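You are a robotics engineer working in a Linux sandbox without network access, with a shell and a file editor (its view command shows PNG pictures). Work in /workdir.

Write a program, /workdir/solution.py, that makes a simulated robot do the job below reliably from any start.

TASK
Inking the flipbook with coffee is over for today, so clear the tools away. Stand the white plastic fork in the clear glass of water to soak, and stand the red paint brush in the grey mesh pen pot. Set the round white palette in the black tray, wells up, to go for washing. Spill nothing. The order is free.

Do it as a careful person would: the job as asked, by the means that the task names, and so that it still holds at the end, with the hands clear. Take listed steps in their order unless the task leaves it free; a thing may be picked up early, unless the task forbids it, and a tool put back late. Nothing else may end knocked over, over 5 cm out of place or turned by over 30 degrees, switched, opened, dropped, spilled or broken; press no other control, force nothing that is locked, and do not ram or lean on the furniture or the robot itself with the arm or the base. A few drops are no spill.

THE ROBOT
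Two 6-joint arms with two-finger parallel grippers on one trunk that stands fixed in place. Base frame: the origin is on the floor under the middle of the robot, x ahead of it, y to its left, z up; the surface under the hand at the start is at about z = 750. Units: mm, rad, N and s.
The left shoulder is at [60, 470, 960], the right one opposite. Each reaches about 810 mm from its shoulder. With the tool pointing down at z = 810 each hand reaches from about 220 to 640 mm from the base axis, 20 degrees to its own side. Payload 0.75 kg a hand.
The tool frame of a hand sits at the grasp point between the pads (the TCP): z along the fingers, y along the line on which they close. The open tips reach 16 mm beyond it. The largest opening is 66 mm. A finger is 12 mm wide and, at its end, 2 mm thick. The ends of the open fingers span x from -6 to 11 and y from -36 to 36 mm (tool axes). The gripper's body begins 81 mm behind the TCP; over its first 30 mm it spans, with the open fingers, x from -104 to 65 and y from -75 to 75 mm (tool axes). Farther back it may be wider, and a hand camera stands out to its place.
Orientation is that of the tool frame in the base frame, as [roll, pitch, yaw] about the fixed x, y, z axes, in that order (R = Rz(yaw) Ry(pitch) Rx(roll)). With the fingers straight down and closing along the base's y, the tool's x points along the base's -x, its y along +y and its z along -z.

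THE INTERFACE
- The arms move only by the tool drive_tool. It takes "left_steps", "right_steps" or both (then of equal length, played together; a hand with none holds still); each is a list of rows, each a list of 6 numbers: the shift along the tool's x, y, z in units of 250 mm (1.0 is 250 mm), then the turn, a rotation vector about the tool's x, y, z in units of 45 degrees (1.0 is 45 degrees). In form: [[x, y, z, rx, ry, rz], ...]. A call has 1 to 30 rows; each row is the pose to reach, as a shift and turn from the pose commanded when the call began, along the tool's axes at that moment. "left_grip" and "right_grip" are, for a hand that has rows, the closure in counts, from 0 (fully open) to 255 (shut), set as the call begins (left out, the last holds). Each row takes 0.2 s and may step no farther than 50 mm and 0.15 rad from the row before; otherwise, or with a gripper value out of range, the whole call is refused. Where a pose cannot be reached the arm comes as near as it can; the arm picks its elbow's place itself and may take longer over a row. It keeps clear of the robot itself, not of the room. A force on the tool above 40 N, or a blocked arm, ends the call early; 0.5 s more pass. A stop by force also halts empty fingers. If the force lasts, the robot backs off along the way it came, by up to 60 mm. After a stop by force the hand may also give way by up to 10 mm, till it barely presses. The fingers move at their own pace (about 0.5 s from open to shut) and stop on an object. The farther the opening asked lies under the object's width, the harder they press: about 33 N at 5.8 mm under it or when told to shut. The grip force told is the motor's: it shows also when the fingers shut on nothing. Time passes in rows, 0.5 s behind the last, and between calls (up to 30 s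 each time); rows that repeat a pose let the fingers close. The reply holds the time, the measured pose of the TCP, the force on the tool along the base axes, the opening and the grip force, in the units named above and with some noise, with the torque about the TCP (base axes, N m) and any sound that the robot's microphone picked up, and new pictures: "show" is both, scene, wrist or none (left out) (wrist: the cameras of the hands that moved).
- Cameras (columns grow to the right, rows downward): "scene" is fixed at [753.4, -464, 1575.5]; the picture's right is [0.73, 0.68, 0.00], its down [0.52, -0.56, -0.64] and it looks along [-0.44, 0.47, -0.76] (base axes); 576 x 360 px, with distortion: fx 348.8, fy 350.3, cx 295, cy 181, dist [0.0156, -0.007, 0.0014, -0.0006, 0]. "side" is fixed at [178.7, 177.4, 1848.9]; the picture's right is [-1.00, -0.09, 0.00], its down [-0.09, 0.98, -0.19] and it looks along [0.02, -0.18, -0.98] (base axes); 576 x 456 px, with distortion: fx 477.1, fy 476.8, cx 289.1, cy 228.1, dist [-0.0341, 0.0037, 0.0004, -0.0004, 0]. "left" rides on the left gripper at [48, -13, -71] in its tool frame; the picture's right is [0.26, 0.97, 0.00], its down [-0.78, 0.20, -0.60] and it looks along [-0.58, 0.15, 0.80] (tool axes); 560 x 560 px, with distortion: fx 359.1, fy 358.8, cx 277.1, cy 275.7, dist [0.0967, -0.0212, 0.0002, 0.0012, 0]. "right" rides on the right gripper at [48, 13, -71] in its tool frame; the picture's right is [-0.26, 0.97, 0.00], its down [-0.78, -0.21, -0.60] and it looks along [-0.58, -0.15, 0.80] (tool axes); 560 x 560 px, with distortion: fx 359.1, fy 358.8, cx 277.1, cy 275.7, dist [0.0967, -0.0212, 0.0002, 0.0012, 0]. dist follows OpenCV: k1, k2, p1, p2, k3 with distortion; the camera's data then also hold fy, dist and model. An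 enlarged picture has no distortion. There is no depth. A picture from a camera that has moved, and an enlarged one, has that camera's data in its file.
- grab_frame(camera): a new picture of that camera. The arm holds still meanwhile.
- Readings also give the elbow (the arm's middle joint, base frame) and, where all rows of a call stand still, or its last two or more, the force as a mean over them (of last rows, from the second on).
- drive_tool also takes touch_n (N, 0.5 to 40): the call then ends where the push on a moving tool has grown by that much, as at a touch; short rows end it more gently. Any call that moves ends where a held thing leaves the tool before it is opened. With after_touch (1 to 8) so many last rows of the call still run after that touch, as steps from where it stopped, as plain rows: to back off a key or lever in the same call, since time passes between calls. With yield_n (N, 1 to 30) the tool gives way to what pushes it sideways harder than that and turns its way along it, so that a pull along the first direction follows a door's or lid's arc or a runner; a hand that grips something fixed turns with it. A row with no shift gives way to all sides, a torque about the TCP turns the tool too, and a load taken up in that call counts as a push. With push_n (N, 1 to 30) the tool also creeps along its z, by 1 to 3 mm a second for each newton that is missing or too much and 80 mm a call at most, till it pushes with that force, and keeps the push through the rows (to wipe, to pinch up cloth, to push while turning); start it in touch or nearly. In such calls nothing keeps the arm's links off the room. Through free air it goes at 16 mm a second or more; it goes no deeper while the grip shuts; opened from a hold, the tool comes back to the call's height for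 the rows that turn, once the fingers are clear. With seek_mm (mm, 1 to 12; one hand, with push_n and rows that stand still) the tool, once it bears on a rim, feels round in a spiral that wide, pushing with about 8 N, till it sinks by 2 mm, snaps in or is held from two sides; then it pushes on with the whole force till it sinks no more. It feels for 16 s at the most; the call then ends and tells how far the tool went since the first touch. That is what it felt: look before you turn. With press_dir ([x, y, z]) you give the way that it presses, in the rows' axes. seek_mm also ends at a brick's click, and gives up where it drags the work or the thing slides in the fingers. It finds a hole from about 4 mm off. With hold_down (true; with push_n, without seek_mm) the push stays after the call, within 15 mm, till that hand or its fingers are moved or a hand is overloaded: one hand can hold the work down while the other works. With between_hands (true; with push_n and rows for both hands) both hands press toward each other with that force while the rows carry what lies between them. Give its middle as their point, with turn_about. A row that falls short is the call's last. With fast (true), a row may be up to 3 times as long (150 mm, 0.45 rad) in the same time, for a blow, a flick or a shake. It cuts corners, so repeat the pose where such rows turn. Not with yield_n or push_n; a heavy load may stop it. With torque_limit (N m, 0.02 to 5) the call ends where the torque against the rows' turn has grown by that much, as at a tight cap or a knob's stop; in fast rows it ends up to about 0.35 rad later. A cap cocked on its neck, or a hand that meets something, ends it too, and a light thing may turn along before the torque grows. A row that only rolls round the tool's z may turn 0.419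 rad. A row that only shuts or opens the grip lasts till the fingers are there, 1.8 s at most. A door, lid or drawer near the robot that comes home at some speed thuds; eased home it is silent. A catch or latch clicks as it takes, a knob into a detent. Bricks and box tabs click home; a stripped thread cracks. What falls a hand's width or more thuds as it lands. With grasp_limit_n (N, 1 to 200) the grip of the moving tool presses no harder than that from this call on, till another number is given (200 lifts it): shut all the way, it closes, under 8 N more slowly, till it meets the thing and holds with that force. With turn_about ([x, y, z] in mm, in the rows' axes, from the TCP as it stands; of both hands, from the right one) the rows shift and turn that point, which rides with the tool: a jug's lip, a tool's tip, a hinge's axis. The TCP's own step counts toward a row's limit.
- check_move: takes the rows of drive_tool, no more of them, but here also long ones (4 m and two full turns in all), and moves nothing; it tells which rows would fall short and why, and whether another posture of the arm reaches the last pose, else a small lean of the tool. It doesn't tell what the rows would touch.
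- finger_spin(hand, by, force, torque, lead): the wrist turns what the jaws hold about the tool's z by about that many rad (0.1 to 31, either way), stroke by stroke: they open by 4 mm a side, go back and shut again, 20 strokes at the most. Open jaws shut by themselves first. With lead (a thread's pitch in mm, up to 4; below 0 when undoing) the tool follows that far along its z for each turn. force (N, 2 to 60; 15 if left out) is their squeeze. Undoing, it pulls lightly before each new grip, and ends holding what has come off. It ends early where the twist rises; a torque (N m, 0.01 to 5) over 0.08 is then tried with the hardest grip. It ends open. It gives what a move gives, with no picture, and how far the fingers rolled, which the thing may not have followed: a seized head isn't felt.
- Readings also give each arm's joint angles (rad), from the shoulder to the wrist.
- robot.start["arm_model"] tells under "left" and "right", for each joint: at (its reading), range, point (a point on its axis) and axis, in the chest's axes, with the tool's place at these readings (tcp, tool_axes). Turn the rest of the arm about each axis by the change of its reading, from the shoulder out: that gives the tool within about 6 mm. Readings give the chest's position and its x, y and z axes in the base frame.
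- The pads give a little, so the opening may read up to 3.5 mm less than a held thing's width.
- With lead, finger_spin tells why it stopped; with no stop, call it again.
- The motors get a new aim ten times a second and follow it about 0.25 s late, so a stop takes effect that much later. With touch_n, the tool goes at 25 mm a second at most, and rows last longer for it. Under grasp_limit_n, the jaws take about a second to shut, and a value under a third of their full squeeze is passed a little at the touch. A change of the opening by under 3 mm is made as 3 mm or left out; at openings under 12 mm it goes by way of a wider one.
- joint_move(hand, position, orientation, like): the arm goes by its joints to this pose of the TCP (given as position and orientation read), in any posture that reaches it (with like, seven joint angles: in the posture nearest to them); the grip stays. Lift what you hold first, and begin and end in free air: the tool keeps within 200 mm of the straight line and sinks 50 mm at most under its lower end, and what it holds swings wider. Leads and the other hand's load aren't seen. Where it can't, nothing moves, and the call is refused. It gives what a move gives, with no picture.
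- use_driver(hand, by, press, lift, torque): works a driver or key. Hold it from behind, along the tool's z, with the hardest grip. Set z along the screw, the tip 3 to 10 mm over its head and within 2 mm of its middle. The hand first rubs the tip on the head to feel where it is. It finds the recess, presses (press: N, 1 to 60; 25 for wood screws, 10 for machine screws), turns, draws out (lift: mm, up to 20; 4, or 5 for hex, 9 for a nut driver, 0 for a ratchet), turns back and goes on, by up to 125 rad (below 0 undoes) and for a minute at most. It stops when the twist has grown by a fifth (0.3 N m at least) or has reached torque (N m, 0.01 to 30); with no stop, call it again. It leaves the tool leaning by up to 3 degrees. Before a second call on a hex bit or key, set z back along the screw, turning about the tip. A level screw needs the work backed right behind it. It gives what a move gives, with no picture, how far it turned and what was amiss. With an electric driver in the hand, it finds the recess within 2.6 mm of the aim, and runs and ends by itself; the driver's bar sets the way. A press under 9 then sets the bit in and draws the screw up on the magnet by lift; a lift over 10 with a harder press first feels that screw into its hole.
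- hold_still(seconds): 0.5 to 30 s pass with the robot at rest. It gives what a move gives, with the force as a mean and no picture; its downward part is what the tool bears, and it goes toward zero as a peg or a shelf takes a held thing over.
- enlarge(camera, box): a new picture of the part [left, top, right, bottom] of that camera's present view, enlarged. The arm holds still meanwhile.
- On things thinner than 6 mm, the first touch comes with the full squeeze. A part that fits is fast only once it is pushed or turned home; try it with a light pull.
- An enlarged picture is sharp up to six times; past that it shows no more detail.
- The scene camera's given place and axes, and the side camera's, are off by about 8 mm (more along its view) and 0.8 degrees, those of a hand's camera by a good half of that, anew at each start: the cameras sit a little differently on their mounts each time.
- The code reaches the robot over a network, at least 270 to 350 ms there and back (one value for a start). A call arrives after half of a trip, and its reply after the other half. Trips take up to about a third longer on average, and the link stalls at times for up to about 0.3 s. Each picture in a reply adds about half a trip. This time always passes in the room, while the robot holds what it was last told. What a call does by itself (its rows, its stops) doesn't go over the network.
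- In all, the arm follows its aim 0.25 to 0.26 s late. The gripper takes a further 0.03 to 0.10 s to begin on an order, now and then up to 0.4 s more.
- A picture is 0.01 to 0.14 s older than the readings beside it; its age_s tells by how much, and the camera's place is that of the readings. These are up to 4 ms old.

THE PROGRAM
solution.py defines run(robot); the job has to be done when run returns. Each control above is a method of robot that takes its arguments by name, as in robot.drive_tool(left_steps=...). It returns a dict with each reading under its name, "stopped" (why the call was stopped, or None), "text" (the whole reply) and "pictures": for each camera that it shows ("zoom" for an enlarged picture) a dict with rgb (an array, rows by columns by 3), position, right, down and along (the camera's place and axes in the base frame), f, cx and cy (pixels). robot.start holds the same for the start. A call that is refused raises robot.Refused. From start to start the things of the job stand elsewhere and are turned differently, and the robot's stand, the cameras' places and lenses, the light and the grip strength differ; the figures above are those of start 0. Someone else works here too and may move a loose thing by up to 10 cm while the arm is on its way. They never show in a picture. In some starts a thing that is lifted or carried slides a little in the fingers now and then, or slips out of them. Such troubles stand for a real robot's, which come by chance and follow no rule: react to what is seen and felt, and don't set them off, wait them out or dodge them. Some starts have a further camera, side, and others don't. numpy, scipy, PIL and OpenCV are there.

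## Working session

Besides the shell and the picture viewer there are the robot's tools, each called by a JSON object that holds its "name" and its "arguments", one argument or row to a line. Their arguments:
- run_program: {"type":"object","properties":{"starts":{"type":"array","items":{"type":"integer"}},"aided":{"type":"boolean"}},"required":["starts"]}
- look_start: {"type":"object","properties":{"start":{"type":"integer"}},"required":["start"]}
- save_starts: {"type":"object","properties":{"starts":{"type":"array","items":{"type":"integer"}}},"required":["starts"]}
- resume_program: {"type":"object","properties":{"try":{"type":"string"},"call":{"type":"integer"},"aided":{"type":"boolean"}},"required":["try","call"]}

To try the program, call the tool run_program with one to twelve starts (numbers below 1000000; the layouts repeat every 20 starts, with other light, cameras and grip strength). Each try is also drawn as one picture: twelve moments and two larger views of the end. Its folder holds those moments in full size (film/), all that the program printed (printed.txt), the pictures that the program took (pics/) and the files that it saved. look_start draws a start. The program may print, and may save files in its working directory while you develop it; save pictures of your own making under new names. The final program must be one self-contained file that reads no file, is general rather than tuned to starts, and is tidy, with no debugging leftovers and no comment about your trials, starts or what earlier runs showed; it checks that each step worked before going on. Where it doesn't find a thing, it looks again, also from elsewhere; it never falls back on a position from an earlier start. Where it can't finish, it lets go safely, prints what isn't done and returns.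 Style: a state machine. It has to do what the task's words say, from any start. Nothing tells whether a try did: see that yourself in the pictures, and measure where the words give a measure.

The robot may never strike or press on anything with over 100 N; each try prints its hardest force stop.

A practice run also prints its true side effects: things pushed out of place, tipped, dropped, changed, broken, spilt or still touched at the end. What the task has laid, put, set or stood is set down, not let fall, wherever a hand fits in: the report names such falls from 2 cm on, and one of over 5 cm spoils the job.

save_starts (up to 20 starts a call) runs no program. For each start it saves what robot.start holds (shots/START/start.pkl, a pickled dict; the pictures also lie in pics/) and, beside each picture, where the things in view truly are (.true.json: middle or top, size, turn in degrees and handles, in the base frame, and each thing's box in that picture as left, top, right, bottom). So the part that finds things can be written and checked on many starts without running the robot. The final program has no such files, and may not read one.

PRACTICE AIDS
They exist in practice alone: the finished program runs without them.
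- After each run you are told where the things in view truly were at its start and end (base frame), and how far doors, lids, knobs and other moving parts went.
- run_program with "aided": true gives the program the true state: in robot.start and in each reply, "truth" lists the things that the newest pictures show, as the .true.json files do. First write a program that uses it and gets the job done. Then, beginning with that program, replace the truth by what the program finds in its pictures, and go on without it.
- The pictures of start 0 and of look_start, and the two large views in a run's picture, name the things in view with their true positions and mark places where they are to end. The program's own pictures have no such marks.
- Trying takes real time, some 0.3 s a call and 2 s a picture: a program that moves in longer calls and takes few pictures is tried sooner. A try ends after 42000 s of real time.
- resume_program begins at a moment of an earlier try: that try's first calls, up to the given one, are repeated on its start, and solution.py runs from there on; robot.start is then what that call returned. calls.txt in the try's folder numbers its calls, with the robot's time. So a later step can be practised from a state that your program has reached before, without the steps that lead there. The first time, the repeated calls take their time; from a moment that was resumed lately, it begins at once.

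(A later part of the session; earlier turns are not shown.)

```bash
cd /workdir && cat src/20_vision.py
```

```text
# ---------------------------------------------------------------- pictures

class View:
    """A pinhole picture with its camera's pose, and the part of it that shows the room."""

    def __init__(self, rgb, seen, lens, position, axes):
        self.rgb, self.seen, self.lens, self.position, self.axes = rgb, seen, lens, position, axes

    @staticmethod
    def camera(picture):
        lens = np.array([[picture["f"], 0, picture["cx"]], [0, picture.get("fy", picture["f"]), picture["cy"]], [0, 0, 1]])
        axes = Rotation.from_matrix(np.array([picture[k] for k in ("right", "down", "along")]).T).as_matrix()
        return lens, np.array(picture["position"], float), axes

    @staticmethod
    def balanced(rgb):
        """The colours with the whitest things made neutral."""
        clear = rgb[rgb.max(-1) < 250]
        white = np.median(clear[clear.min(-1) >= np.percentile(clear.min(-1), 98)], axis=0) + 1
        return rgb * np.clip(white.mean() / white, 0.9, 1.1)

    @classmethod
    def of(cls, picture):
        lens, position, axes = cls.camera(picture)
        bend = np.array(picture.get("dist", np.zeros(5)), float)
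        rgb = cv2.undistort(picture["rgb"].astype(np.float32), lens, bend)
        seen = cv2.undistort(np.ones(rgb.shape[:2], np.float32), lens, bend) > 0.99
        return cls(cls.balanced(rgb), seen.astype(np.uint8), lens, position, axes)

    @classmethod
    def joined(cls, tiles):
        """One view blended from enlarged tiles of the same camera."""
        focal = max(tile["f"] for tile in tiles)
        corners = np.array([(np.array(corner) - [tile["cx"], tile["cy"]]) * focal / tile["f"]
                            for tile in tiles for corner in ((0, 0), tile["rgb"].shape[1::-1])])
        lens = np.array([[focal, 0, -corners[:, 0].min()], [0, focal, -corners[:, 1].min()], [0, 0, 1]])
        size, total = np.ptp(corners, axis=0).astype(int).tolist(), 0.0
        for tile in tiles:
            own, position, axes = cls.camera(tile)
            share = np.outer(*(np.bartlett(count) for count in tile["rgb"].shape[:2]))[..., None]
            layers = np.dstack([tile["rgb"] * share, share]).astype(np.float32)
            total = total + cv2.warpPerspective(layers, lens @ np.linalg.inv(own), size)
        share = total[..., 3:]
        rgb = cls.balanced(total[..., :3] / np.maximum(share, 1e-9))
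        return cls(rgb, (share[..., 0] > 0).astype(np.uint8), lens, position, axes)

    def moved(self, shift=0.0, spin=np.zeros(3), pivot=0.0):
        """The same picture with the camera's pose corrected."""
        position = turn(spin) @ (self.position - pivot) + pivot + shift
        return View(self.rgb, self.seen.copy(), self.lens, position, turn(spin) @ self.axes)

    def pixels(self, points):
        local = (points - self.position) @ self.axes @ self.lens.T
        return local[..., :2] / np.maximum(local[..., 2:], 1.0)

    def ground(self, pixels, height):
        """Where the rays through these pixels come down to a height."""
        rays = np.insert(pixels, 2, 1.0, axis=-1) @ np.linalg.inv(self.lens).T @ self.axes.T
        return self.position + rays * ((height - self.position[2]) / rays[..., 2])[..., None]

    def sample(self, layer, points):
        """A layer of this picture at the pixels of these points; not a number where they are hidden."""
        spots = np.clip(np.rint(self.pixels(points)), -1, self.seen.shape[::-1]).astype(int) + 1
        return np.pad(np.where(self.seen, layer, np.nan), 1, constant_values=np.nan)[spots[..., 1], spots[..., 0]]

    def hide(self, points, margin):
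        """Mask what lies behind the hull of these points."""
        points = np.vstack([points + margin * way for way in np.vstack([np.eye(3), -np.eye(3)])])
        cv2.fillConvexPoly(self.seen, cv2.convexHull(np.clip(self.pixels(points), -1e4, 1e4).astype(np.int32)), 0)

    def plan(self, height, corner, size):
        """The level plane at a height as seen from here, a pixel a millimetre: colours, and where they count."""
        origin = np.append(corner, height) - self.position
        warp = self.lens @ self.axes.T @ np.column_stack([[1, 0, 0], [0, 1, 0], origin])
        blur = 0.4 * self.lens[0, 0] / np.linalg.norm(origin + np.append(size, 0) / 2)
        rgb = cv2.GaussianBlur(self.rgb, (0, 0), blur) if blur > 0.5 else self.rgb
        rgb, seen = (cv2.warpPerspective(layer, warp, size.tolist(), flags=cv2.INTER_LINEAR | cv2.WARP_INVERSE_MAP)
                     for layer in (rgb, self.seen))
        x, y = np.arange(size[0]), np.arange(size[1])[:, None]
        steep = np.hypot(x + origin[0], y + origin[1]) < -2.6 * origin[2]
        seen[~steep | (warp[2, 0] * x + warp[2, 1] * y + warp[2, 2] < 1.0)] = 0
        return rgb, cv2.erode(seen, np.ones((7, 7), np.uint8))


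def slope(layer, blur):
    layer = cv2.GaussianBlur(layer, (0, 0), blur)
    return cv2.Sobel(layer, -1, 1, 0, scale=0.125) + 1j * cv2.Sobel(layer, -1, 0, 1, scale=0.125)


def smooth(field, blur):
    return cv2.GaussianBlur(field.real, (0, 0), blur) + 1j * cv2.GaussianBlur(field.imag, (0, 0), blur)


def edges(rgb):
    """The way in which it gets lighter, nearly of length one at any clear edge."""
    field = slope(np.log(rgb.mean(-1) + 12), 1.2)
    return field / (np.abs(field) + 0.025)


def lines(rgb):
    """The doubled direction across thin lines and edges of either sign."""
    field = slope(np.log(rgb.mean(-1) + 12), 0.6)
    return smooth(field ** 2 / (np.abs(field) ** 2 + 0.02 ** 2), 1.0)


def bands(rgb):
    """Lines, spread by a few millimetres."""
    field = smooth(lines(rgb), 2.5)
    return field / np.hypot(np.abs(field), 0.25)


def reds(rgb):
    return np.clip(4.0 * (rgb[..., 0] - rgb[..., 1]) / (rgb.sum(-1) + 40) - 0.15, 0, 1)


def whites(rgb):
    return np.log(rgb.min(-1) + 12)


def creams(rgb):
    warmth = (rgb[..., 0] - rgb[..., 2]) / (rgb.sum(-1) + 40)
    return np.clip((0.034 - np.abs(warmth - 0.047)) / 0.015, 0, 1) * np.clip((rgb[..., 1] - 50) / 40, 0, 1)


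TURNS = {edges: 1, lines: 2, bands: 2, reds: 0, creams: 0}


def ring(weight, radius, count=48):
    """Probes on a circle, facing inward."""
    way = np.exp(2j * np.pi * np.arange(count) / count)
    return weight, radius * way, -way


def flanks(weight, *corners, step=4.0):
    """Probes along a chain of corners and along its mirror image in the x axis, facing inward."""
    spots, ways = [], []
    for a, b in zip(corners, corners[1:]):
        count = int(abs(b - a) / step) + 1
        spots += [a + (b - a) * (k + 0.5) / count for k in range(count)]
        ways += [-1j * (b - a) / abs(b - a)] * count
    return weight, np.r_[spots, np.conj(spots)], np.r_[ways, np.conj(ways)]


class Layer:
    """Probes in one level plane: what a cue should read at spots (x + iy) around a thing's middle."""

    def __init__(self, cue, height, *parts):
        self.cue, self.height = cue, TABLE + height
        self.spots = np.concatenate([spots for _, spots, _ in parts])
        self.wants = np.concatenate([weight * ways ** TURNS[cue] / len(ways) for weight, _, ways in parts])

    def turned(self, yaw):
        spin = np.exp(1j * np.asarray(yaw))[..., None]
        return self.spots * spin, self.wants * spin ** TURNS[self.cue]


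Sight = namedtuple("Sight", "match share x y yaw")


class Shape:
    """How a thing looks from above; `least` is the match that counts as seeing it."""

    def __init__(self, *layers, least, yaws=1, cell=3):
        self.layers, self.least, self.cell = layers, least, cell
        self.yaws = np.arange(yaws) * 2 * np.pi / yaws
        self.radius = cell * int(max(np.abs(layer.spots).max() for layer in layers) / cell + 6)

    def search(self, view, low, high, tries=3, yaw=None):
        """The best matches with the middle between two corners, and near a yaw if given, each with its share in view."""
        yaws = self.yaws if yaw is None else self.yaws[np.cos(self.yaws - yaw) > 0.96]
        corner = np.floor(low) - self.radius
        size = self.cell * ((high - low) // self.cell + 1).astype(int) + 2 * self.radius
        plans = {height: view.plan(height, corner, size) for height in {layer.height for layer in self.layers}}
        if not any(seen.any() for _, seen in plans.values()):
            return []
        masks = [plans[layer.height][1] for layer in self.layers]
        fields = [(layer.cue(plans[layer.height][0]) * mask).astype(np.complex64) for layer, mask in zip(self.layers, masks)]
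        scores = sum(self.sweep(layer, field, yaws) for layer, field in zip(self.layers, fields))
        found = []
        for _ in range(tries):
            turned, row, column = np.unravel_index(scores.argmax(), scores.shape)
            alike = np.cos(yaws - yaws[turned]) > 0.5
            scores[alike, max(row - 4, 0):row + 5, max(column - 4, 0):column + 5] = -1.0
            spot = self.cell * (column + 1j * row) + (self.radius + self.cell // 2) * (1 + 1j)
            match, share, spot, yaw = self.refine(fields, masks, spot, yaws[turned])
            found.append(Sight(match, share, spot.real + corner[0], spot.imag + corner[1], yaw))
        return sorted(found, reverse=True)

    def worth(self, sight):
        return sight.match - self.least * sight.share

    def clear(self, sight, share=0.7):
        """Whether a match counts, if at least this share of the thing has to be in view."""
        return sight.match > self.least * max(sight.share, share)

    def sweep(self, layer, field, yaws):
        """A layer's match in each cell and at each yaw."""
        shrink = 1 / self.cell
        coarse = cv2.resize(np.dstack([field.real, field.imag]), None, fx=shrink, fy=shrink, interpolation=cv2.INTER_AREA)
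        half, scores = self.radius // self.cell, []
        for spots, wants in zip(*layer.turned(yaws)):
            kernel = np.zeros((2 * half + 1, 2 * half + 1), np.complex64)
            np.add.at(kernel, self.index(spots * shrink + half * (1 + 1j)), wants)
            scores.append(cv2.matchTemplate(coarse, np.dstack([kernel.real, kernel.imag]), cv2.TM_CCORR))
        return np.array(scores)

    def refine(self, fields, masks, spot, yaw):
        """The best match within a few millimetres and a step of yaw."""
        steps = np.arange(-self.cell - 2, self.cell + 3)
        middles = (spot + steps + 1j * steps[:, None]).reshape(-1, 1, 1)
        yaws = yaw + (np.linspace(-1.25, 1.25, 11) * self.yaws[1] if len(self.yaws) > 1 else np.zeros(1))
        match = shown = whole = 0.0
        for layer, field, mask in zip(self.layers, fields, masks):
            spots, wants = layer.turned(yaws)
            at = self.index(middles + spots)
            match = match + (field[at] * wants.conj()).real.sum(-1)
            shown = shown + (mask[at] * np.abs(wants)).sum(-1)
            whole += np.abs(layer.wants).sum()
        best = np.unravel_index(match.argmax(), match.shape)
        return match[best], shown[best] / whole, middles[best[0], 0, 0], yaws[best[1]]

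    @staticmethod
    def index(spots):
        return np.rint(spots.imag).astype(int), np.rint(spots.real).astype(int)


SHAPES = {
    "palette": Shape(Layer(edges, 10, ring(0.75, 79.3, 96)), Layer(lines, 10, ring(0.25, 39)), least=0.52),
    "pot": Shape(Layer(lines, 96, ring(0.2, 39.5)), Layer(edges, 96, ring(-0.25, 37), ring(0.25, 41.5)),
                 Layer(edges, 10, ring(0.3, 42)), least=0.52),
    "jug": Shape(Layer(creams, 20, ring(0.2, 26)), Layer(edges, 20, ring(0.25, 30)),
                 Layer(creams, 60, ring(0.15, 20), flanks(0.15, 30, 56), ring(-0.3, 72)),
                 Layer(creams, 79, ring(0.1, 21)), Layer(lines, 79, ring(0.15, 22)), least=0.5, yaws=24),
    "glass": Shape(Layer(lines, 91, ring(0.6, 39.5, 80)), Layer(edges, 47, ring(0.25, 34.3)),
                   Layer(lines, 6, ring(0.15, 35)), least=0.4),
    "tray": Shape(Layer(bands, 65, flanks(0.55, -166 + 126j, 171 + 126j, 171), flanks(0.1, -171 + 100j, -171 + 124j),
                        flanks(-0.03, -215 + 126j, -180 + 126j), flanks(-0.03, 180 + 126j, 215 + 126j),
                        flanks(-0.04, 171 + 135j, 171 + 170j)),
                  Layer(bands, 5, flanks(0.1, -169, -169 + 95j), flanks(0.25, -150 - 109j, 150 + 109j)),
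                  least=0.55, yaws=120, cell=5),
    "fork": Shape(Layer(edges, 3, flanks(0.33, -76, -75 + 3j, -72 + 5.5j, -66 + 6.5j, -40 + 5.6j),
                        flanks(0.37, 16 + 3.8j, 24 + 8j, 32 + 10.8j, 45 + 11j, 70 + 9j)),
                  Layer(edges, 8, flanks(0.3, -40 + 5.6j, 5 + 3.6j, 16 + 3.8j)), least=0.72, yaws=90),
    "brush": Shape(Layer(reds, 3, flanks(0.6, -30, 86), flanks(-0.6, -42 + 8j, 80 + 8j), flanks(-0.1, 95, 110),
                         flanks(0.2, -42, -30, step=1.5), flanks(-0.3, -56, -43, step=1.5)),
                   Layer(lines, 3, flanks(0.2, -88 + 2j, -44 + 2.5j)), least=0.55, yaws=120),
}


def palette_outline(view, middle):
    """Pixels on the palette's outline, found along spokes from its rough middle."""
    corner = np.floor(middle) - 110
    rgb, seen = view.plan(TABLE + 10, corner, np.array([220, 220]))
    radii, ways = np.arange(64, 97, 0.25), ring(1, 1, 120)[1]
    spots = complex(*(middle - corner)) + ways[:, None] * radii
    maps = spots.real.astype(np.float32), spots.imag.astype(np.float32)
    light = cv2.remap(cv2.GaussianBlur(rgb.mean(-1), (0, 0), 0.7), *maps, cv2.INTER_LINEAR)
    drop = np.log(light[:, :-12] + 60) - np.log(light[:, 12:] + 60)
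    edge = (light[:, 4:-8] - light[:, 8:-4]) * (drop > 0.8 * drop.max(1, keepdims=True))
    clear = (drop.max(1) > 0.5) & cv2.remap(seen, *maps, cv2.INTER_NEAREST).all(1)
    spots = (spots[np.arange(len(spots)), edge.argmax(1) + 6] + complex(*corner))[clear]
    return view.pixels(np.column_stack([spots.real, spots.imag, np.full(len(spots), TABLE + 10)]))


def fit_skews(sights, middle):
    """The turn by which each hand's readings are off, from sights (side, view, TCP, outline) of the palette.

    Returns the turns, the palette's middle and the worst misfit of a sight, in spreads.
    """
    def misfits(x):
        parts = [x[2:8] / 0.08]
        for (side, view, tcp, outline), own in zip(sights, x[8:].reshape(-1, 6)):
            view = view.moved(own[:3] * 3.0, x[2:8].reshape(2, 3)[SIDES.index(side)] + own[3:] * 0.014, tcp)
            spokes = view.ground(outline, TABLE + 12)[:, :2] - x[:2]
            slant = (x[:2] - view.position[:2]) / (view.position[2] - TABLE)
            error = np.linalg.norm(spokes, axis=1) - 79.0 - 1.5 * np.abs(unit(spokes) @ slant)
            parts += [np.arcsinh(error / 0.5) * 0.6, own]
        return np.concatenate(parts)

    x = least_squares(misfits, np.r_[middle, np.zeros(6 + 6 * len(sights))], x_scale="jac").x
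    return dict(zip(SIDES, x[2:8].reshape(2, 3))), x[:2], np.abs(x[8:]).max()


STREAKS = {"fork": (whites, 0.4, 12.0, 50.0, 148.0), "brush": (reds, 0.3, 8.0, 30.0, 130.0)}
```

```bash
cd /workdir && cat src/30_plan.py
```

```text
# ---------------------------------------------------------------- the desk and the plans

Stick = namedtuple("Stick", "half grips widths opening")
STICKS = {"fork": Stick(76.0, (124.0, 112.0, 134.0), (2.0, 24.0), 34.0),
          "brush": Stick(92.5, (114.0, 122.0), (3.0, 9.0), 30.0)}
HOMES = {"fork": "glass", "brush": "pot", "palette": "tray"}
POSTS = {"pot": (42.0, 99.0), "glass": (41.0, 93.0), "jug": (33.0, 81.0), "palette": (80.0, 14.0)}
AREA = np.array([[200.0, -470.0], [740.0, 500.0]])
CUP_FLOOR = TABLE + 7.0
TRAY_FLOOR = TABLE + 4.0
TRAY_INSIDE = np.array([165.0, 120.0])
COMPASS = np.radians(np.arange(0.0, 360.0, 10.0))


class Desk:
    """Where the things are. A stick's yaw points to the end that goes down into its cup."""

    def __init__(self):
        self.places, self.yaws, self.standing = {}, {}, {}

    def solids(self):
        """Everything as upright blocks around a line on the table: (name, one end, other end, radius, top)."""
        yield "platform", (-223, -900), (-223, 900), 400.0, TABLE + 84
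        yield "wall", (1190, -900), (1190, 900), 400.0, 3000.0
        for name, place in self.places.items():
            along, across = heading(self.yaws[name]), heading(self.yaws[name] + np.pi / 2)
            if name in POSTS:
                yield name, place, place + 0.1 * along, POSTS[name][0], TABLE + POSTS[name][1]
            if name == "jug":
                yield name, place, place + 46 * along, 16.0, TABLE + 72
            if name in STICKS:
                yield name, place - STICKS[name].half * along, place + STICKS[name].half * along, 7.0, TABLE + 10
            if name == "tray":
                corners = place + (np.array([[1, 1], [1, -1], [-1, -1], [-1, 1]]) * (TRAY_INSIDE + 4)) @ [along, across]
                for start, end in zip(corners, np.roll(corners, 1, axis=0)):
                    yield name, start, end, 4.0, TABLE + 66
        for name, (foot, top) in self.standing.items():
            points = np.linspace(foot, top, 6)[3:] + self.places[HOMES[name]]
            for start, end in zip(points, points[1:]):
                yield name, start, end, 16.0, end[2] + 6

    def outside_tray(self, points):
        """How far points lie outside the tray's inner walls, as seen from above."""
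        if "tray" not in self.places:
            return np.full(points.shape[:-1], np.inf)
        return (np.abs((points - self.places["tray"]) @ about(2, self.yaws["tray"]))[..., :2] - TRAY_INSIDE).max(-1)

    def clearance(self, points, ignore=(), most=70.0):
        """How far a set of points (or each of many sets) keeps from the solids."""
        spots, heights = (points[..., 0] + 1j * points[..., 1]).astype(np.complex64), points[..., 2].astype(np.float32)
        lowest = heights.reshape(-1, heights.shape[-1]).min(0, initial=np.inf)
        clear = np.full(heights.shape[:-1], most)
        for name, start, end, radius, top in self.solids():
            low = lowest < top + most
            if name not in ignore and low.any():
                start, line = complex(*start[:2]), complex(*end[:2]) - complex(*start[:2])
                along = (spots[..., low] - start) * (1 / line)
                out = np.abs(along - np.clip(along.real, 0, 1)) * abs(line) - radius
                over = heights[..., low] - float(top)
                clear = np.minimum(clear, np.where(np.minimum(out, over) > 0, np.hypot(out, over), np.maximum(out, over)).min(-1))
        return clear


def cost_of(desk, arm, places, axes, points, ignore=(), margin=0.0, near=None):
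    """What speaks against each pose: little room in the joints or around the points, and the way from `near`."""
    q, room = arm.solve(places, axes)
    cost, able = np.full(room.shape, np.inf), room > 0
    if able.any():
        clear = desk.clearance(arm.body(q[able], points), ignore) - margin
        cost[able] = np.where(clear > 1, np.exp((10 - np.maximum(clear, 0)) / 8), np.inf)
    way = 0.0 if near is None else 0.15 * np.linalg.norm(q - near, axis=-1)
    return cost + np.exp(-np.maximum(room, 0) / 0.1) + way


def cheapest(cost):
    return np.unravel_index(cost.argmin(), cost.shape)


class Hold:
    """A way to have a thing between the fingers; `points` outline the thing in the tool frame."""

    def __init__(self, name, pitch, opening, widths, points, fault):
        self.name, self.pitch, self.opening, self.widths, self.points, self.fault = name, pitch, opening, widths, points, fault

    def at_thing(self, desk, twist):
        return self.on_table(desk.places[self.name], desk.yaws[self.name], twist)

    def pick(self, desk, arm):
        """The cost of the best way to take the thing, and the hand's twist against the thing for it."""
        places, axes = self.at_thing(desk, self.TWISTS)
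        cost = cost_of(desk, arm, places, axes, arm.hand(self.opening), [self.name]) + self.TWIST_COSTS + self.fault
        cost[arm.solve(places + 35 * UP, axes)[1] < -0.08] = np.inf
        return cost.min(), self.TWISTS[cost.argmin()]

    def costs(self, desk, arm, middles, near=None):
        """The cost of having the thing in hand on the table, for each place of its middle and each yaw."""
        places, axes = self.on_table(middles[:, None], COMPASS)
        cost = cost_of(desk, arm, places, axes, arm.hand(self.opening, self.points), [self.name], 3.0, near)
        return np.where(arm.solve(places + 35 * UP, axes)[1] < -0.08, np.inf, cost)


class StickHold(Hold):
    """A stick between the pads, with a length ahead of the camera: of its lower end, or of its upper if reversed."""

    PAD = np.array([1.0, 0.0, 13.0])
    LEAN = np.radians(25.0)
    TWISTS = np.radians([0.0, -8.0, 8.0, -15.0, 15.0])
    TWIST_COSTS = 6 * np.abs(TWISTS)
    LIFT = 1.0

    def __init__(self, name, pitch, length, reverse=0.0):
        stick = STICKS[name]
        self.length, self.reverse = length, reverse
        self.way = np.array([-np.cos(pitch), 0.0, np.sin(pitch)])
        self.tip = self.PAD + length * self.way
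        fault = (np.degrees(pitch) - 14) ** 2 / 700 + min(abs(length - stick.grips[0]) / 25, 0.6)
        super().__init__(name, pitch, stick.opening, stick.widths,
                         np.linspace(self.tip, self.tip - 2 * stick.half * self.way, 13), fault)

    def on_table(self, place, yaw, twist=0.0):
        """The hand's pose with the stick lying at this place and yaw, and the fingertips on the table."""
        axes = hand_axes(yaw + self.reverse + twist, self.pitch)
        pad = place + (STICKS[self.name].half - self.length) * heading(yaw + self.reverse)
        return (pad - axes @ self.PAD) * [1, 1, 0] + (TABLE + tip_depth(self.pitch)) * UP, axes

    def in_cup(self, cup, yaw):
        """The hand's pose with the stick leaning through the middle of the cup, its tip just over the floor."""
        axes = hand_axes(yaw, self.pitch + self.LEAN - np.pi / 2)
        tip = cup * [1, 1, 0] + 38 * np.tan(self.LEAN) * heading(yaw) + (CUP_FLOOR + 4) * UP
        return tip - axes @ self.tip, axes

    def at_rest(self, yaw):
        """Foot and top of the stick, from the middle of its cup's base, once it has sunk against the rim."""
        foot = 30 * heading(yaw) + (CUP_FLOOR - TABLE) * UP
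        return foot, foot + 2 * STICKS[self.name].half * unit(88 * UP - 66 * heading(yaw))

    def drop(self, desk, arm, near=None):
        """The cost of the best way to stand the stick in its cup, and the hand's pose for it."""
        cup = HOMES[self.name]
        places, axes = self.in_cup(desk.places[cup], COMPASS)
        cost = cost_of(desk, arm, places, axes, arm.hand(self.opening), [self.name, cup], 6.0, near)
        for shift in (60 * UP, 125 * UP, -45 * axes[..., 2]):
            cost += cost_of(desk, arm, places + shift, axes, arm.hand(self.opening), [self.name, cup]) / 3
        tops = desk.places[cup] + np.array([self.at_rest(yaw)[1] for yaw in COMPASS])
        for other in {"glass", "pot"} & set(desk.places) - {cup}:
            cost += np.exp((60 - np.linalg.norm((tops - desk.places[other])[:, :2], axis=1)) / 35)
        cost += np.exp(-np.maximum(desk.outside_tray(tops), -20) / 35) / 2
        return cost.min(), (places[cost.argmin()], axes[cost.argmin()])


class PaletteHold(Hold):
    """The palette's ring of wells between the fingers, with its middle to one side of the tool."""

    RING = 59.0
    TWISTS = COMPASS
    TWIST_COSTS = 0.0
    LIFT = 3.0

    def __init__(self, pitch, side, cant=0.0):
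        self.frame = about(0, cant) @ hand_axes(0.0, pitch)
        self.middle = np.array([0.0, self.RING * side + 10 * np.sin(cant), -tip_depth(pitch) - 33 * abs(np.sin(cant))])
        flat = np.vstack([80 * heading(COMPASS), 40 * heading(COMPASS[::3])]) + self.middle + 3 * UP
        fault = (np.degrees(pitch) / 40) ** 2 + 12 * abs(cant)
        super().__init__("palette", pitch, WIDE_OPEN, (35.0, 47.0), flat @ self.frame, fault)

    def on_table(self, place, yaw, twist=0.0):
        """The hand's pose with the palette's middle at this place, and the fingertips on the table."""
        spin = about(2, yaw + twist)
        return place - spin @ self.middle, spin @ self.frame

    def drop(self, desk, arm, near=None):
        """The cost of the best way to set the palette in the tray, and the hand's pose for it."""
        offsets = np.array([(along, across, 0.0) for along in (-50, -25, 0, 25, 50) for across in (-14, 0, 14)])
        middles = desk.places["tray"] + offsets @ about(2, desk.yaws["tray"]).T
        cost = self.costs(desk, arm, middles, near)
        places, axes = self.on_table(middles[:, None], COMPASS)
        cost[arm.solve(places + 110 * UP, axes)[1] < -0.12] = np.inf
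        spot, yaw = cheapest(cost)
        return cost.min(), (places[spot, yaw] + (TRAY_FLOOR - TABLE) * UP, axes[yaw])


Plan = namedtuple("Plan", "cost arm hold twist relay")
NO_PLAN = Plan(25.0, None, None, None, False)


def holds(name, relay=False):
    """The holds from which a thing can be put in its place; for a relay, all by which it can be lifted."""
    if name == "palette":
        return [PaletteHold(pitch, side, cant) for cant in np.radians([0, -6, 6]) for pitch in np.radians([22, -20, 30, 37, 12, 0, -12, -28])
                for side in (-1, 1)]
    if relay:
        return [StickHold(name, pitch, length, reverse) for pitch in np.radians([-36, -24, -12, 0, 12, 24, 36])
                for length in (115.0, 90.0, 65.0, 45.0) for reverse in (0.0, np.pi)]
    return [StickHold(name, pitch, length) for pitch in np.radians([-20, -12, -4, 4, 12, 20, 28, 36])
            for length in STICKS[name].grips]


def picks(desk, arms, name, relay=False):
    """All ways to take a thing, the cheapest first, each with its joint angles."""
    ways = []
    for arm in arms:
        for hold in holds(name, relay):
            cost, twist = hold.pick(desk, arm)
            if np.isfinite(cost):
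                ways.append((Plan(cost, arm, hold, twist, relay), arm.solve(*hold.at_thing(desk, twist))[0]))
    return sorted(ways, key=lambda way: way[0].cost)


def onward_costs(desk, arms, name, origin):
    """Free spots on the table, and the cost of bringing a thing there from an origin and on to its place."""
    spots = np.array([(x, y, TABLE) for x in np.arange(270.0, 640.0, 28.0) for y in np.arange(-330.0, 220.0, 28.0)])
    need = 85.0 if name == "palette" else 45.0
    spots = spots[(desk.clearance(spots[:, None], [name], need) >= need) & (desk.outside_tray(spots) > 0)]
    onward = np.full((len(spots), len(COMPASS)), NO_PLAN.cost)
    usual = holds(name)[:16] if name == "palette" else [StickHold(name, np.radians(16), STICKS[name].grips[0])]
    for arm in arms:
        for hold in usual:
            drop = hold.drop(desk, arm)[0] + hold.fault
            if drop < 6.0:
                onward = np.minimum(onward, hold.costs(desk, arm, spots) + drop)
    if name == "palette":
        onward = onward.min(1, keepdims=True)
    return spots, onward + np.linalg.norm(spots - origin, axis=1)[:, None] / 300


def set_aside(desk, arm, hold, spots, onward, near):
    """The cost of the best way to lay a held thing on the table again, and the hand's pose for it."""
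    cost = hold.costs(desk, arm, spots, near) + onward
    if not cost.size:
        return np.inf, None
    spot, yaw = cheapest(cost)
    return cost.min(), hold.on_table(spots[spot], COMPASS[yaw])


def plan_job(desk, arms, name):
    """The best plan for a thing: straight to its place, or else by way of a spot where it is easier to take."""
    best = NO_PLAN
    for plan, q in picks(desk, arms, name):
        if plan.cost < best.cost:
            best = min(best, plan._replace(cost=plan.cost + plan.hold.drop(desk, plan.arm, q)[0]), key=lambda p: p.cost)
    if best.cost > 5.0:
        spots, onward = onward_costs(desk, arms, name, desk.places[name])
        for plan, q in picks(desk, arms, name, relay=True)[:8]:
            cost = plan.cost + 1.5 + set_aside(desk, plan.arm, plan.hold, spots, onward, q)[0]
            best = min(best, plan._replace(cost=cost), key=lambda p: p.cost)
    return best


def route(desk, arm, place, axes, level=False):
    """Three paths of joint angles to a pose: up, across and down, no higher than needed.

    With `level`, the hand turns only about the vertical.
    """
    def upright(start, axes, height):
        places = np.linspace(start, np.append(start[:2], max(start[2], height)), 6)
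        return arm.solve(np.vstack([start, arm.within_reach(places[1:], axes)]), axes)[0]

    for height in np.arange(min(arm.place[2], place[2]), 1100.0, 20.0).tolist() + [1100.0]:
        up, down = upright(arm.place, arm.axes, height), upright(place, axes, height)[::-1]
        across = np.linspace(up[-1], down[0], 40)
        if level:
            places, frames = arm.pose(across)
            spins = frames @ axes.T
            frames = about(2, np.arctan2(spins[:, 1, 0] - spins[:, 0, 1], spins[:, 0, 0] + spins[:, 1, 1])) @ axes
            places[:, 2] = np.linspace(places[0, 2], places[-1, 2], len(places))
            across = arm.solve(arm.within_reach(places, frames), frames)[0]
        body = arm.body(across, arm.outline)
        if min(desk.clearance(body).min(), body[..., 2].min() - TABLE) > 24.0:
            break
    return up, across, down


def viewpoint(desk, arm, target, sight, distance, near, avoid=()):
    """The cost of the best pose with the target on a line of sight (origin and way in the tool frame), and that pose."""
    yaw, pitch, roll = np.meshgrid(COMPASS[::2], np.radians(np.arange(-60, 41, 12)), np.radians([-30, -15, 0, 15, 30]))
    axes = hand_axes(yaw.ravel(), pitch.ravel(), roll.ravel())
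    axes = axes[(axes @ sight[1])[:, 2] < -0.55]
    rays = axes @ sight[1]
    cameras = target - distance * rays
    places = cameras - axes @ sight[0]
    cost = cost_of(desk, arm, places, axes, arm.outline, (), 25.0, near) + 6 * (1 + rays[:, 2])
    for camera in avoid:
        cost += 3 * np.exp(-np.linalg.norm(cameras - camera, axis=1) / 90)
    cost[places[:, 2] > 1100.0] = np.inf
    return cost.min(), (places[cost.argmin()], axes[cost.argmin()])
```

```bash
cd /workdir && cat src/40_eyes.py src/50_job.py
```

```text
# ---------------------------------------------------------------- finding the things

class Eyes:
    """Takes the pictures and keeps the desk up to date. `sure` names what a hand's camera has seen from near by."""

    def __init__(self, robot, arms, desk):
        self.robot, self.arms, self.desk = robot, arms, desk
        self.errors = {camera: {} for camera in ("scene", "side") if camera in robot.start["pictures"]}
        self.sure = set()
        self.mounts = {}
        for arm in arms:
            view = View.of(robot.start["pictures"][arm.side])
            self.mounts[arm] = view.moved(-arm.place).moved(spin=turn_vector(arm.axes.T))

    def window(self, arm):
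        """The hand's camera in the tool frame, with the fingers and their load masked."""
        view = self.mounts[arm].moved()
        for finger in hand_parts(arm.side, arm.width)[:2]:
            view.hide(finger, 2.0)
        for points in arm.load:
            view.hide(points, 12.0)
        return view

    def sight(self, arm):
        """The line of sight short of the fingertips, in the tool frame, with the most free view around it."""
        view = self.window(arm)
        room = cv2.distanceTransform(np.pad(view.seen, 1), cv2.DIST_L2, 5)[:int(0.36 * len(view.seen))]
        row, column = np.unravel_index(room.argmax(), room.shape)
        return view.position, unit(view.axes @ np.linalg.solve(view.lens, [column, row, 1.0]))

    def grab(self, arm):
        return View.of(self.robot.grab_frame(camera=arm.side)["pictures"][arm.side])

    def wrist(self, arm):
        view = self.grab(arm).moved(spin=arm.skew, pivot=arm.place)
        view.seen &= self.window(arm).seen
        return view

    def fixed(self, low=AREA[0], high=AREA[1]):
        """Enlarged views of a part of the table from the cameras in the room, with the arms masked."""
        corners = np.array([(x, y, z) for x in (low[0], high[0]) for y in (low[1], high[1]) for z in (TABLE, TABLE + 100)])
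        views = {}
        for camera in self.errors:
            whole = View.of(self.robot.start["pictures"][camera])
            size = np.array(whole.seen.shape[::-1])
            pixels = np.clip(whole.pixels(corners), 0, size)
            first, span = pixels.min(0), np.ptp(pixels, axis=0)
            if span.min() < 20:
                continue
            counts = np.ceil(span / size * 1.05 / (whole.lens[0, 0] / np.linalg.norm(corners.mean(0) - whole.position)) * 0.8)
            counts = np.clip(counts, 1, 2).astype(int)
            tile = span * np.where(counts > 1, 0.56, 1.0)
            starts = [first + (span - tile) * step for step in np.ndindex(*counts)]
            views[camera] = View.joined([self.enlarged(camera, start, start + tile) for start in starts])
            for arm in self.arms:
                elbow, wrist = arm.kin.links(arm.q)[:2]
                views[camera].hide(np.array([arm.kin.shoulder, elbow]), 65.0)
                views[camera].hide(np.array([elbow, wrist]), 55.0)
                for part in hand_parts(arm.side, arm.width) + arm.load:
                    views[camera].hide(carried(part, arm.place, arm.axes), 15.0)
        return views

    def enlarged(self, camera, first, last):
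        return self.robot.enlarge(camera=camera, box=[int(edge) for edge in (*first, *last)])["pictures"]["zoom"]

    def error(self, camera, name):
        """By how much a camera in the room misplaces a thing."""
        known = self.errors.get(camera)
        return known.get(name, np.mean(list(known.values()), axis=0)) if known else np.zeros(3)

    def prepared(self, camera, view, name):
        """A view set right for one thing, with the solid things in its way masked."""
        view = view.moved(-self.error(camera, name))
        for other in ("pot", "jug") + ("palette",) * (name in POSTS):
            if other != name and other in self.desk.places:
                radius, height = POSTS[other]
                base = self.desk.places[other] + radius * heading(COMPASS)
                view.hide(np.vstack([base, base + height * UP]), 0.0)
        return view

    @staticmethod
    def judge(shape, views, spot, reach):
        """How much the views speak for a thing being near a spot, and the best match in each."""
        sights = {camera: sight for camera, view in views.items() for sight in shape.search(view, spot - reach, spot + reach, 1)}
        worth = sum(max(sight.match - shape.least * sight.share, -0.1) * (2 if camera in SIDES else 1)
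                    for camera, sight in sights.items())
        return worth if any(map(shape.clear, sights.values())) else min(worth, 0.0), sights

    def locate(self, name, views):
        """Find a thing where it was, or else anywhere in the views. Returns whether a hand's camera saw it well."""
        shape, old = SHAPES[name], self.desk.places.get(name)
        views = {camera: self.prepared(camera, view, name) for camera, view in views.items()}
        worth, sights = (0.0, {}) if old is None else self.judge(shape, views, old[:2], 35.0)
        if worth <= 0:
            missed = any(sight.share > 0.75 and self.near(camera, views[camera], old) for camera, sight in sights.items())
            if missed:
                self.sure.discard(name)
            guesses = [sight for view in views.values() for sight in shape.search(view, *AREA) if shape.clear(sight)]
            reach = 20.0 if all(self.errors.values()) else 40.0
            worth, sights = max((self.judge(shape, views, np.array(guess[2:4]), reach) for guess in guesses),
                                key=lambda verdict: verdict[0], default=(0.0, {}))
            if worth <= (0.12 if name in self.sure else 0.0):
                return False
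        sights = {camera: sight for camera, sight in sights.items() if shape.clear(sight)}
        places = {camera: np.array([sight.x, sight.y, TABLE]) for camera, sight in sights.items()}
        near = [camera for camera in sights if self.near(camera, views[camera], places[camera])]
        best = max(near or sights, key=sights.get)
        if near:
            self.sure.add(name)
            for camera in set(places) & set(self.errors):
                if np.linalg.norm(places[camera] - places[best]) < 35.0:
                    self.errors[camera][name] = self.error(camera, name) + places[camera] - places[best]
        elif old is not None and min(np.linalg.norm(place - old) for place in places.values()) < 18.0:
            return False
        else:
            self.sure.discard(name)
        self.desk.places[name], self.desk.yaws[name] = places[best], sights[best].yaw
        return bool(near)

    @staticmethod
    def near(camera, view, place):
        """Whether a view is a hand's, and close and steep enough to place a thing within a few millimetres."""
        return camera in SIDES and np.sum((view.position - place) ** 2) / (view.position[2] - TABLE) < 620.0

    def update(self, views, skip=()):
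        """Locate all that should be on the table. Returns what a hand's camera saw well."""
        return {name for name in SHAPES if name not in skip and name not in self.desk.standing and self.locate(name, views)}

    def pinpoint(self, name, arm):
        """Place a thing from just above it, where a few millimetres of height matter. Returns whether it is there."""
        shape, view, spot = SHAPES[name], self.wrist(arm), self.desk.places[name][:2]
        sights = [sight for rise in np.arange(-12.0, 13.0, 3.0)
                  for sight in shape.search(view.moved(rise * UP), spot - 22, spot + 22, 1)]
        best = max(sights, default=None)
        if best is None or not shape.clear(best, 0.85):
            return False
        self.desk.places[name], self.desk.yaws[name] = np.array([best.x, best.y, TABLE]), best.yaw
        return True

    def standing(self, name, view):
        """Foot and top of a stick that this view shows leaning in its cup, from the middle of the cup's base; or None."""
        cue, contrast, flank, first, last = STREAKS[name]
        cup = self.desk.places[HOMES[name]]
        lean, bend, low, high = (grid.ravel() for grid in np.meshgrid(
            np.radians(np.arange(0, 360, 4)), np.radians(np.arange(-60, 61, 10)), (20.0, 27.0, 34.0), (29.0, 35.0, 41.0)))
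        feet = (CUP_FLOOR - TABLE) * UP - low[:, None] * heading(lean + bend)
        ways = unit(POSTS[HOMES[name]][1] * UP + high[:, None] * heading(lean) - feet)
        points = cup + np.linspace(feet + first * ways, feet + last * ways, 16)
        across = flank * unit(np.cross(ways, points - view.position))
        layer = cue(cv2.GaussianBlur(view.rgb, (0, 0), 1.0))
        above = view.sample(layer, points) - np.fmax(view.sample(layer, points + across), view.sample(layer, points - across))
        scores = np.clip(np.nan_to_num(above) / contrast, 0, 1).mean(0)
        best = scores.argmax()
        return (feet[best], feet[best] + 2 * STICKS[name].half * ways[best]) if scores[best] > 0.62 else None


# ---------------------------------------------------------------- the job

class Job:
    """The state machine. Each state is a method that returns the next one."""

    ATTEMPTS = 8
    HOVER = 32.0
    SWEEP = np.array([(x, y, TABLE) for x in (300.0, 450.0, 600.0) for y in (-340.0, -170.0, 0.0, 170.0, 340.0)])

    def __init__(self, robot):
        self.arms = [Arm(robot, side) for side in SIDES]
        self.desk = Desk()
        self.eyes = Eyes(robot, self.arms, self.desk)
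        self.done = set()
        self.attempts = dict.fromkeys(HOMES, 0)
        self.looks = {name: [] for name in SHAPES}
        self.arm = self.arms[1]
        self.plan = self.goal = self.origin = None
        self.calibrated = self.reviewed = False
        self.mishaps = 0

    def run(self):
        state = self.survey
        while state:
            try:
                state = state()
            except (Trouble, self.arm.robot.Refused) as trouble:
                print(f"In '{state.__name__}': {trouble}.")
                self.mishaps += 1
                state = self.recover if self.mishaps < 40 else None
        self.report()

    # ------------------------------------------------------------ states

    def survey(self):
        """Get the arms out of the way and look over the whole table."""
        self.park(*self.arms)
        self.eyes.update(self.eyes.fixed())
        return self.choose if self.calibrated else self.calibrate

    def calibrate(self):
        """Learn how far each hand is turned from its readings, by the outline of the palette from several sides."""
        for _ in range(3):
            sights = [sight for arm in self.arms[::-1] for sight in self.palette_sights(arm)]
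            if not sights:
                break
            skews, middle, misfit = fit_skews(sights, self.desk.places["palette"][:2])
            if misfit < 4.0:
                for arm in self.arms:
                    arm.skew = skews[arm.side]
                self.desk.places["palette"] = np.append(middle, TABLE)
                break
        self.calibrated = True
        return self.choose

    def choose(self):
        """Make sure of where everything is, then take on the easiest of the open jobs."""
        if self.unsure():
            return self.search
        names = [name for name in self.open_jobs() if {name, HOMES[name]} <= self.eyes.sure]
        if not names:
            return self.finish if self.reviewed else self.review
        plans = {name: plan_job(self.desk, self.arms, name) for name in names}
        name = min(plans, key=lambda name: plans[name].cost - 1.5 * (name == "palette" and plans[name].hold is not None))
        self.attempts[name] += 1
        if plans[name].hold is None:
            self.attempts[name] += 2
            self.eyes.sure -= {name, HOMES[name]}
            return self.choose
        self.plan = plans[name]
        return self.approach

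    def search(self):
        """Look for a thing: where it is thought to be, then all over, then spot by spot from the hands."""
        name = self.unsure()[0]
        looks = self.looks[name]
        if len(looks) % 4 == 1:
            self.survey()
        last = self.desk.places.get(name, self.SWEEP[7])
        spots = self.SWEEP[np.linalg.norm(self.SWEEP - last, axis=1).argsort()]
        target = last if len(looks) < 2 or len(looks) % 4 == 1 else spots[(len(looks) - 2) * 3 // 4]
        view = self.look(self.arms, target, 380.0 if name == "tray" else 290.0, avoid=looks)[0]
        looks.append(view.position)
        if name in STICKS and name not in self.eyes.sure and len(looks) == 2 and self.in_place(name):
            self.done.add(name)
        for other in self.eyes.sure | self.done:
            self.looks[other].clear()
        return self.choose

    def approach(self):
        """Look at the thing from above, then come down to just over it and line up."""
        arm, hold, name = self.plan.arm, self.plan.hold, self.plan.hold.name
        before = self.desk.places[name]
        near = arm.solve(*hold.at_thing(self.desk, self.plan.twist))[0]
        if name not in self.look([arm], before, 250.0, near)[1]:
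            self.eyes.sure.discard(name)
        if self.unsure() or np.linalg.norm(self.desk.places[name] - before) > 30.0:
            return self.choose
        self.plan = plan_job(self.desk, [arm], name)
        if self.plan.hold is None:
            return self.choose
        arm.grip(self.plan.hold.opening)
        place, axes = self.plan.hold.at_thing(self.desk, self.plan.twist)
        self.travel(arm, place + self.HOVER * UP, axes)
        for _ in range(3):
            arm.settle(place + self.HOVER * UP, axes)
            if not self.eyes.pinpoint(name, arm):
                raise Trouble(f"the {name} is not under the hand")
            place, axes = self.plan.hold.at_thing(self.desk, self.plan.twist)
            if np.linalg.norm((place - arm.place)[:2]) < 6.0:
                break
        self.goal = place, axes
        return self.grasp

    def grasp(self):
        """Feel for the table, shut the fingers and lift."""
        arm, hold = self.plan.arm, self.plan.hold
        place, axes = self.goal
        place = arm.touch_down(place, axes)
        arm.glide(place + hold.LIFT * UP, axes, free=False)
        arm.grip(0.0)
        self.check_grip()
        arm.load, self.origin = (hold.points,), self.desk.places.pop(hold.name)
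        self.eyes.sure.discard(hold.name)
        arm.glide(place + self.HOVER * UP, axes, 5.0)
        self.check_grip()
        if self.plan.relay:
            return self.lay_aside
        return self.carry_palette if hold.name == "palette" else self.carry_stick

    def carry_stick(self):
        """Look at the cup with the stick in hand, and bring the stick over it."""
        arm, hold, cup = self.plan.arm, self.plan.hold, HOMES[self.plan.hold.name]
        looks = []
        while len(looks) < 4:
            before = self.desk.places[cup]
            near = arm.solve(*hold.drop(self.desk, arm, arm.q)[1])[0]
            view, seen = self.look([arm], before, 280.0, near, looks, 50.0)
            self.check_grip()
            looks.append(view.position)
            cost, (place, axes) = hold.drop(self.desk, arm, arm.q)
            if cup in seen and np.isfinite(cost):
                self.travel(arm, place + 115 * UP, axes)
                arm.settle(place + 115 * UP, axes)
                self.check_grip()
                self.goal = place, axes
                return self.stand
        raise Trouble(f"found no way into the {cup}")

    def stand(self):
        """Lower the stick into its cup, let go and draw back."""
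        arm, hold = self.plan.arm, self.plan.hold
        place, axes = self.goal
        arm.glide(place + 20 * UP, axes, 8.0)
        arm.glide(place, axes, 4.0, free=False)
        self.check_grip()
        arm.grip(hold.opening)
        arm.load = ()
        self.desk.standing[hold.name] = hold.at_rest(np.arctan2(-axes[0, 1], axes[1, 1]))
        arm.glide(place - 45 * axes[:, 2], axes, 8.0)
        return self.check

    def carry_palette(self):
        """Bring the palette over the tray, level all the way, and make sure that the tray is still there."""
        arm, hold = self.plan.arm, self.plan.hold
        for _ in range(3):
            before = self.desk.places["tray"]
            cost, (place, axes) = hold.drop(self.desk, arm, arm.q)
            if not np.isfinite(cost):
                break
            self.travel(arm, arm.within_reach(place + 95 * UP, axes), axes)
            self.eyes.update(self.eyes.fixed(before[:2] - 290, before[:2] + 290), [hold.name])
            self.check_grip()
            if np.linalg.norm(self.desk.places["tray"] - before) < 5.0:
                self.goal = place, axes
                return self.set_down
        raise Trouble("found no way into the tray")

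    def lay_aside(self):
        """Carry what is in the hand to the free spot from which its job is easiest."""
        arm, hold = self.plan.arm, self.plan.hold
        cost, pose = set_aside(self.desk, arm, hold, *onward_costs(self.desk, self.arms, hold.name, self.origin), arm.q)
        if np.isfinite(cost):
            self.goal = pose
        self.travel(arm, self.goal[0] + self.HOVER * UP, self.goal[1])
        self.check_grip()
        return self.set_down

    def set_down(self):
        """Lower what is in the hand until it rests, let go and lift the hand."""
        arm, hold = self.plan.arm, self.plan.hold
        place, axes = self.goal
        place = arm.touch_down(place + hold.LIFT * UP, axes)
        arm.glide(place, axes, free=False)
        arm.grip(hold.opening)
        self.note_release()
        arm.glide(place + self.HOVER * UP, axes, 6.0)
        return self.check if self.desk.outside_tray(self.desk.places[hold.name]) < 0 else self.choose

    def check(self):
        """See whether the thing has ended up where it belongs."""
        name = self.plan.hold.name
        if self.in_place(name):
            self.done.add(name)
            self.reviewed = len(self.done) == 1
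        else:
            print(f"The {name} is not in the {HOMES[name]}.")
        return self.choose

    def review(self):
        """See whether what was put away earlier is still in its place."""
        self.reviewed = True
        self.done = {name for name in sorted(self.done) if name == self.plan.hold.name or self.in_place(name)}
        return self.choose

    def recover(self):
        """Lay down what is still held; else open the hand and lift it clear."""
        arm = self.arm
        if arm.load and self.holding() and self.mishaps % 4:
            return self.lay_aside
        if self.plan:
            self.eyes.sure.discard(self.plan.hold.name)
            arm.grip(self.plan.hold.opening)
        if arm.load:
            self.note_release()
        if arm.place[2] < TABLE + 60:
            arm.glide(arm.within_reach(arm.place + 35 * UP, arm.axes), step=8.0)
        return self.choose if self.calibrated else self.survey

    def finish(self):
        self.park(*self.arms)

    # ------------------------------------------------------------ helpers

    def open_jobs(self):
        return [name for name in HOMES if name not in self.done and self.attempts[name] < self.ATTEMPTS]

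    def unsure(self):
        """What has to be looked for before the work goes on."""
        jobs = self.open_jobs()
        limits = {name: 14 if name in jobs + [HOMES[job] for job in jobs] else 2 for name in SHAPES}
        return [name for name in SHAPES if jobs and name not in self.eyes.sure | self.done and len(self.looks[name]) < limits[name]]

    def holding(self):
        low, high = self.plan.hold.widths
        return low < self.plan.arm.width < high

    def check_grip(self):
        if not self.holding():
            raise Trouble(f"the {self.plan.hold.name} is not between the fingers")

    def note_release(self):
        """Put what has left the hand on the desk, as a guess."""
        arm, hold = self.plan.arm, self.plan.hold
        points = carried(hold.points, arm.place, arm.axes)
        self.desk.places[hold.name] = np.append(points[:, :2].mean(0), TABLE)
        if hold.name in STICKS:
            self.desk.yaws[hold.name] = np.arctan2(*(points[0] - points[-1])[1::-1]) + hold.reverse
        arm.load = ()

    def travel(self, arm, place, axes):
        self.arm = arm
        for path in route(self.desk, arm, place, axes, level=bool(arm.load) and self.plan.hold.name == "palette"):
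            arm.swing(path, 0.08 if arm.load else 0.11)

    def park(self, *arms):
        for arm in arms:
            place = np.array([260.0, arm.kin.shoulder[1], 1080.0])
            if np.linalg.norm(arm.place - place) > 30.0:
                self.travel(arm, place, hand_axes(0.0))

    def aim(self, arms, target, distance, near=None, avoid=()):
        """Bring the camera of the best suited of these arms to bear on a target, with the other arm parked."""
        for distance in distance * np.array([1.0, 1.2, 0.85, 1.5]):
            poses = {arm: viewpoint(self.desk, arm, target, self.eyes.sight(arm), distance, arm.q if near is None else near, avoid)
                     for arm in arms}
            arm = min(poses, key=lambda arm: poses[arm][0])
            if np.isfinite(poses[arm][0]):
                self.park(*(other for other in self.arms if other is not arm))
                self.travel(arm, *poses[arm][1])
                if not arm.load and arm.width < WIDE_OPEN - 5:
                    arm.grip(WIDE_OPEN)
                return arm
        return self.arm if self.arm in arms else arms[0]

    def look(self, arms, target, distance, near=None, avoid=(), height=0.0):
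        """Look at a spot from a hand and from the room. Returns the hand's view and what it saw well."""
        arm = self.aim(arms, target + height * UP, distance, near, avoid)
        views = self.eyes.fixed(target[:2] - 220, target[:2] + 220)
        views[arm.side] = self.eyes.wrist(arm)
        return views[arm.side], self.eyes.update(views, [self.plan.hold.name] if arm.load else [])

    def palette_sights(self, arm):
        """Two views of the palette from this hand, each with the TCP and the palette's outline."""
        sights, looks = [], []
        for spot in [None] * 3 + list(self.SWEEP[::-1]):
            if spot is None or sights:
                spot = self.desk.places.get("palette", self.SWEEP[12])
            self.aim([arm], spot, 300.0, avoid=looks)
            view = self.eyes.wrist(arm)
            looks.append(view.position)
            for sight in SHAPES["palette"].search(view, *AREA)[:1]:
                outline = palette_outline(view, np.array(sight[2:4]))
                if SHAPES["palette"].clear(sight, 0.7):
                    self.desk.places["palette"], self.desk.yaws["palette"] = np.array([sight.x, sight.y, TABLE]), 0.0
                    if len(outline) > 85:
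                        sights.append((arm.side, view, arm.place, outline))
            if len(sights) == 2 or sights and len(looks) > 4:
                break
        return sights

    def in_place(self, name):
        """Whether a thing is seen where it belongs, looking up to three times from different sides."""
        home, looks = HOMES[name], []
        while len(looks) < 3 and home in self.desk.places:
            target = self.desk.places[name if name == "palette" else home]
            view, seen = self.look(self.arms, target, 270.0, avoid=looks, height=50.0 * (name in STICKS))
            looks.append(view.position)
            if name == "palette" and name in seen:
                return self.desk.outside_tray(self.desk.places[name]) < -65.0
            line = self.eyes.standing(name, view) if name in STICKS else None
            if line:
                self.desk.standing[name] = line
                self.desk.places.pop(name, None)
                return True
        self.desk.standing.pop(name, None)
        self.eyes.sure.discard(name)
        return False

    def report(self):
        for name in HOMES:
            print(f"The {name} is in the {HOMES[name]}." if name in self.done else f"Not done: the {name} is not in the {HOMES[name]}.")


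def run(robot):
    Job(robot).run()
```

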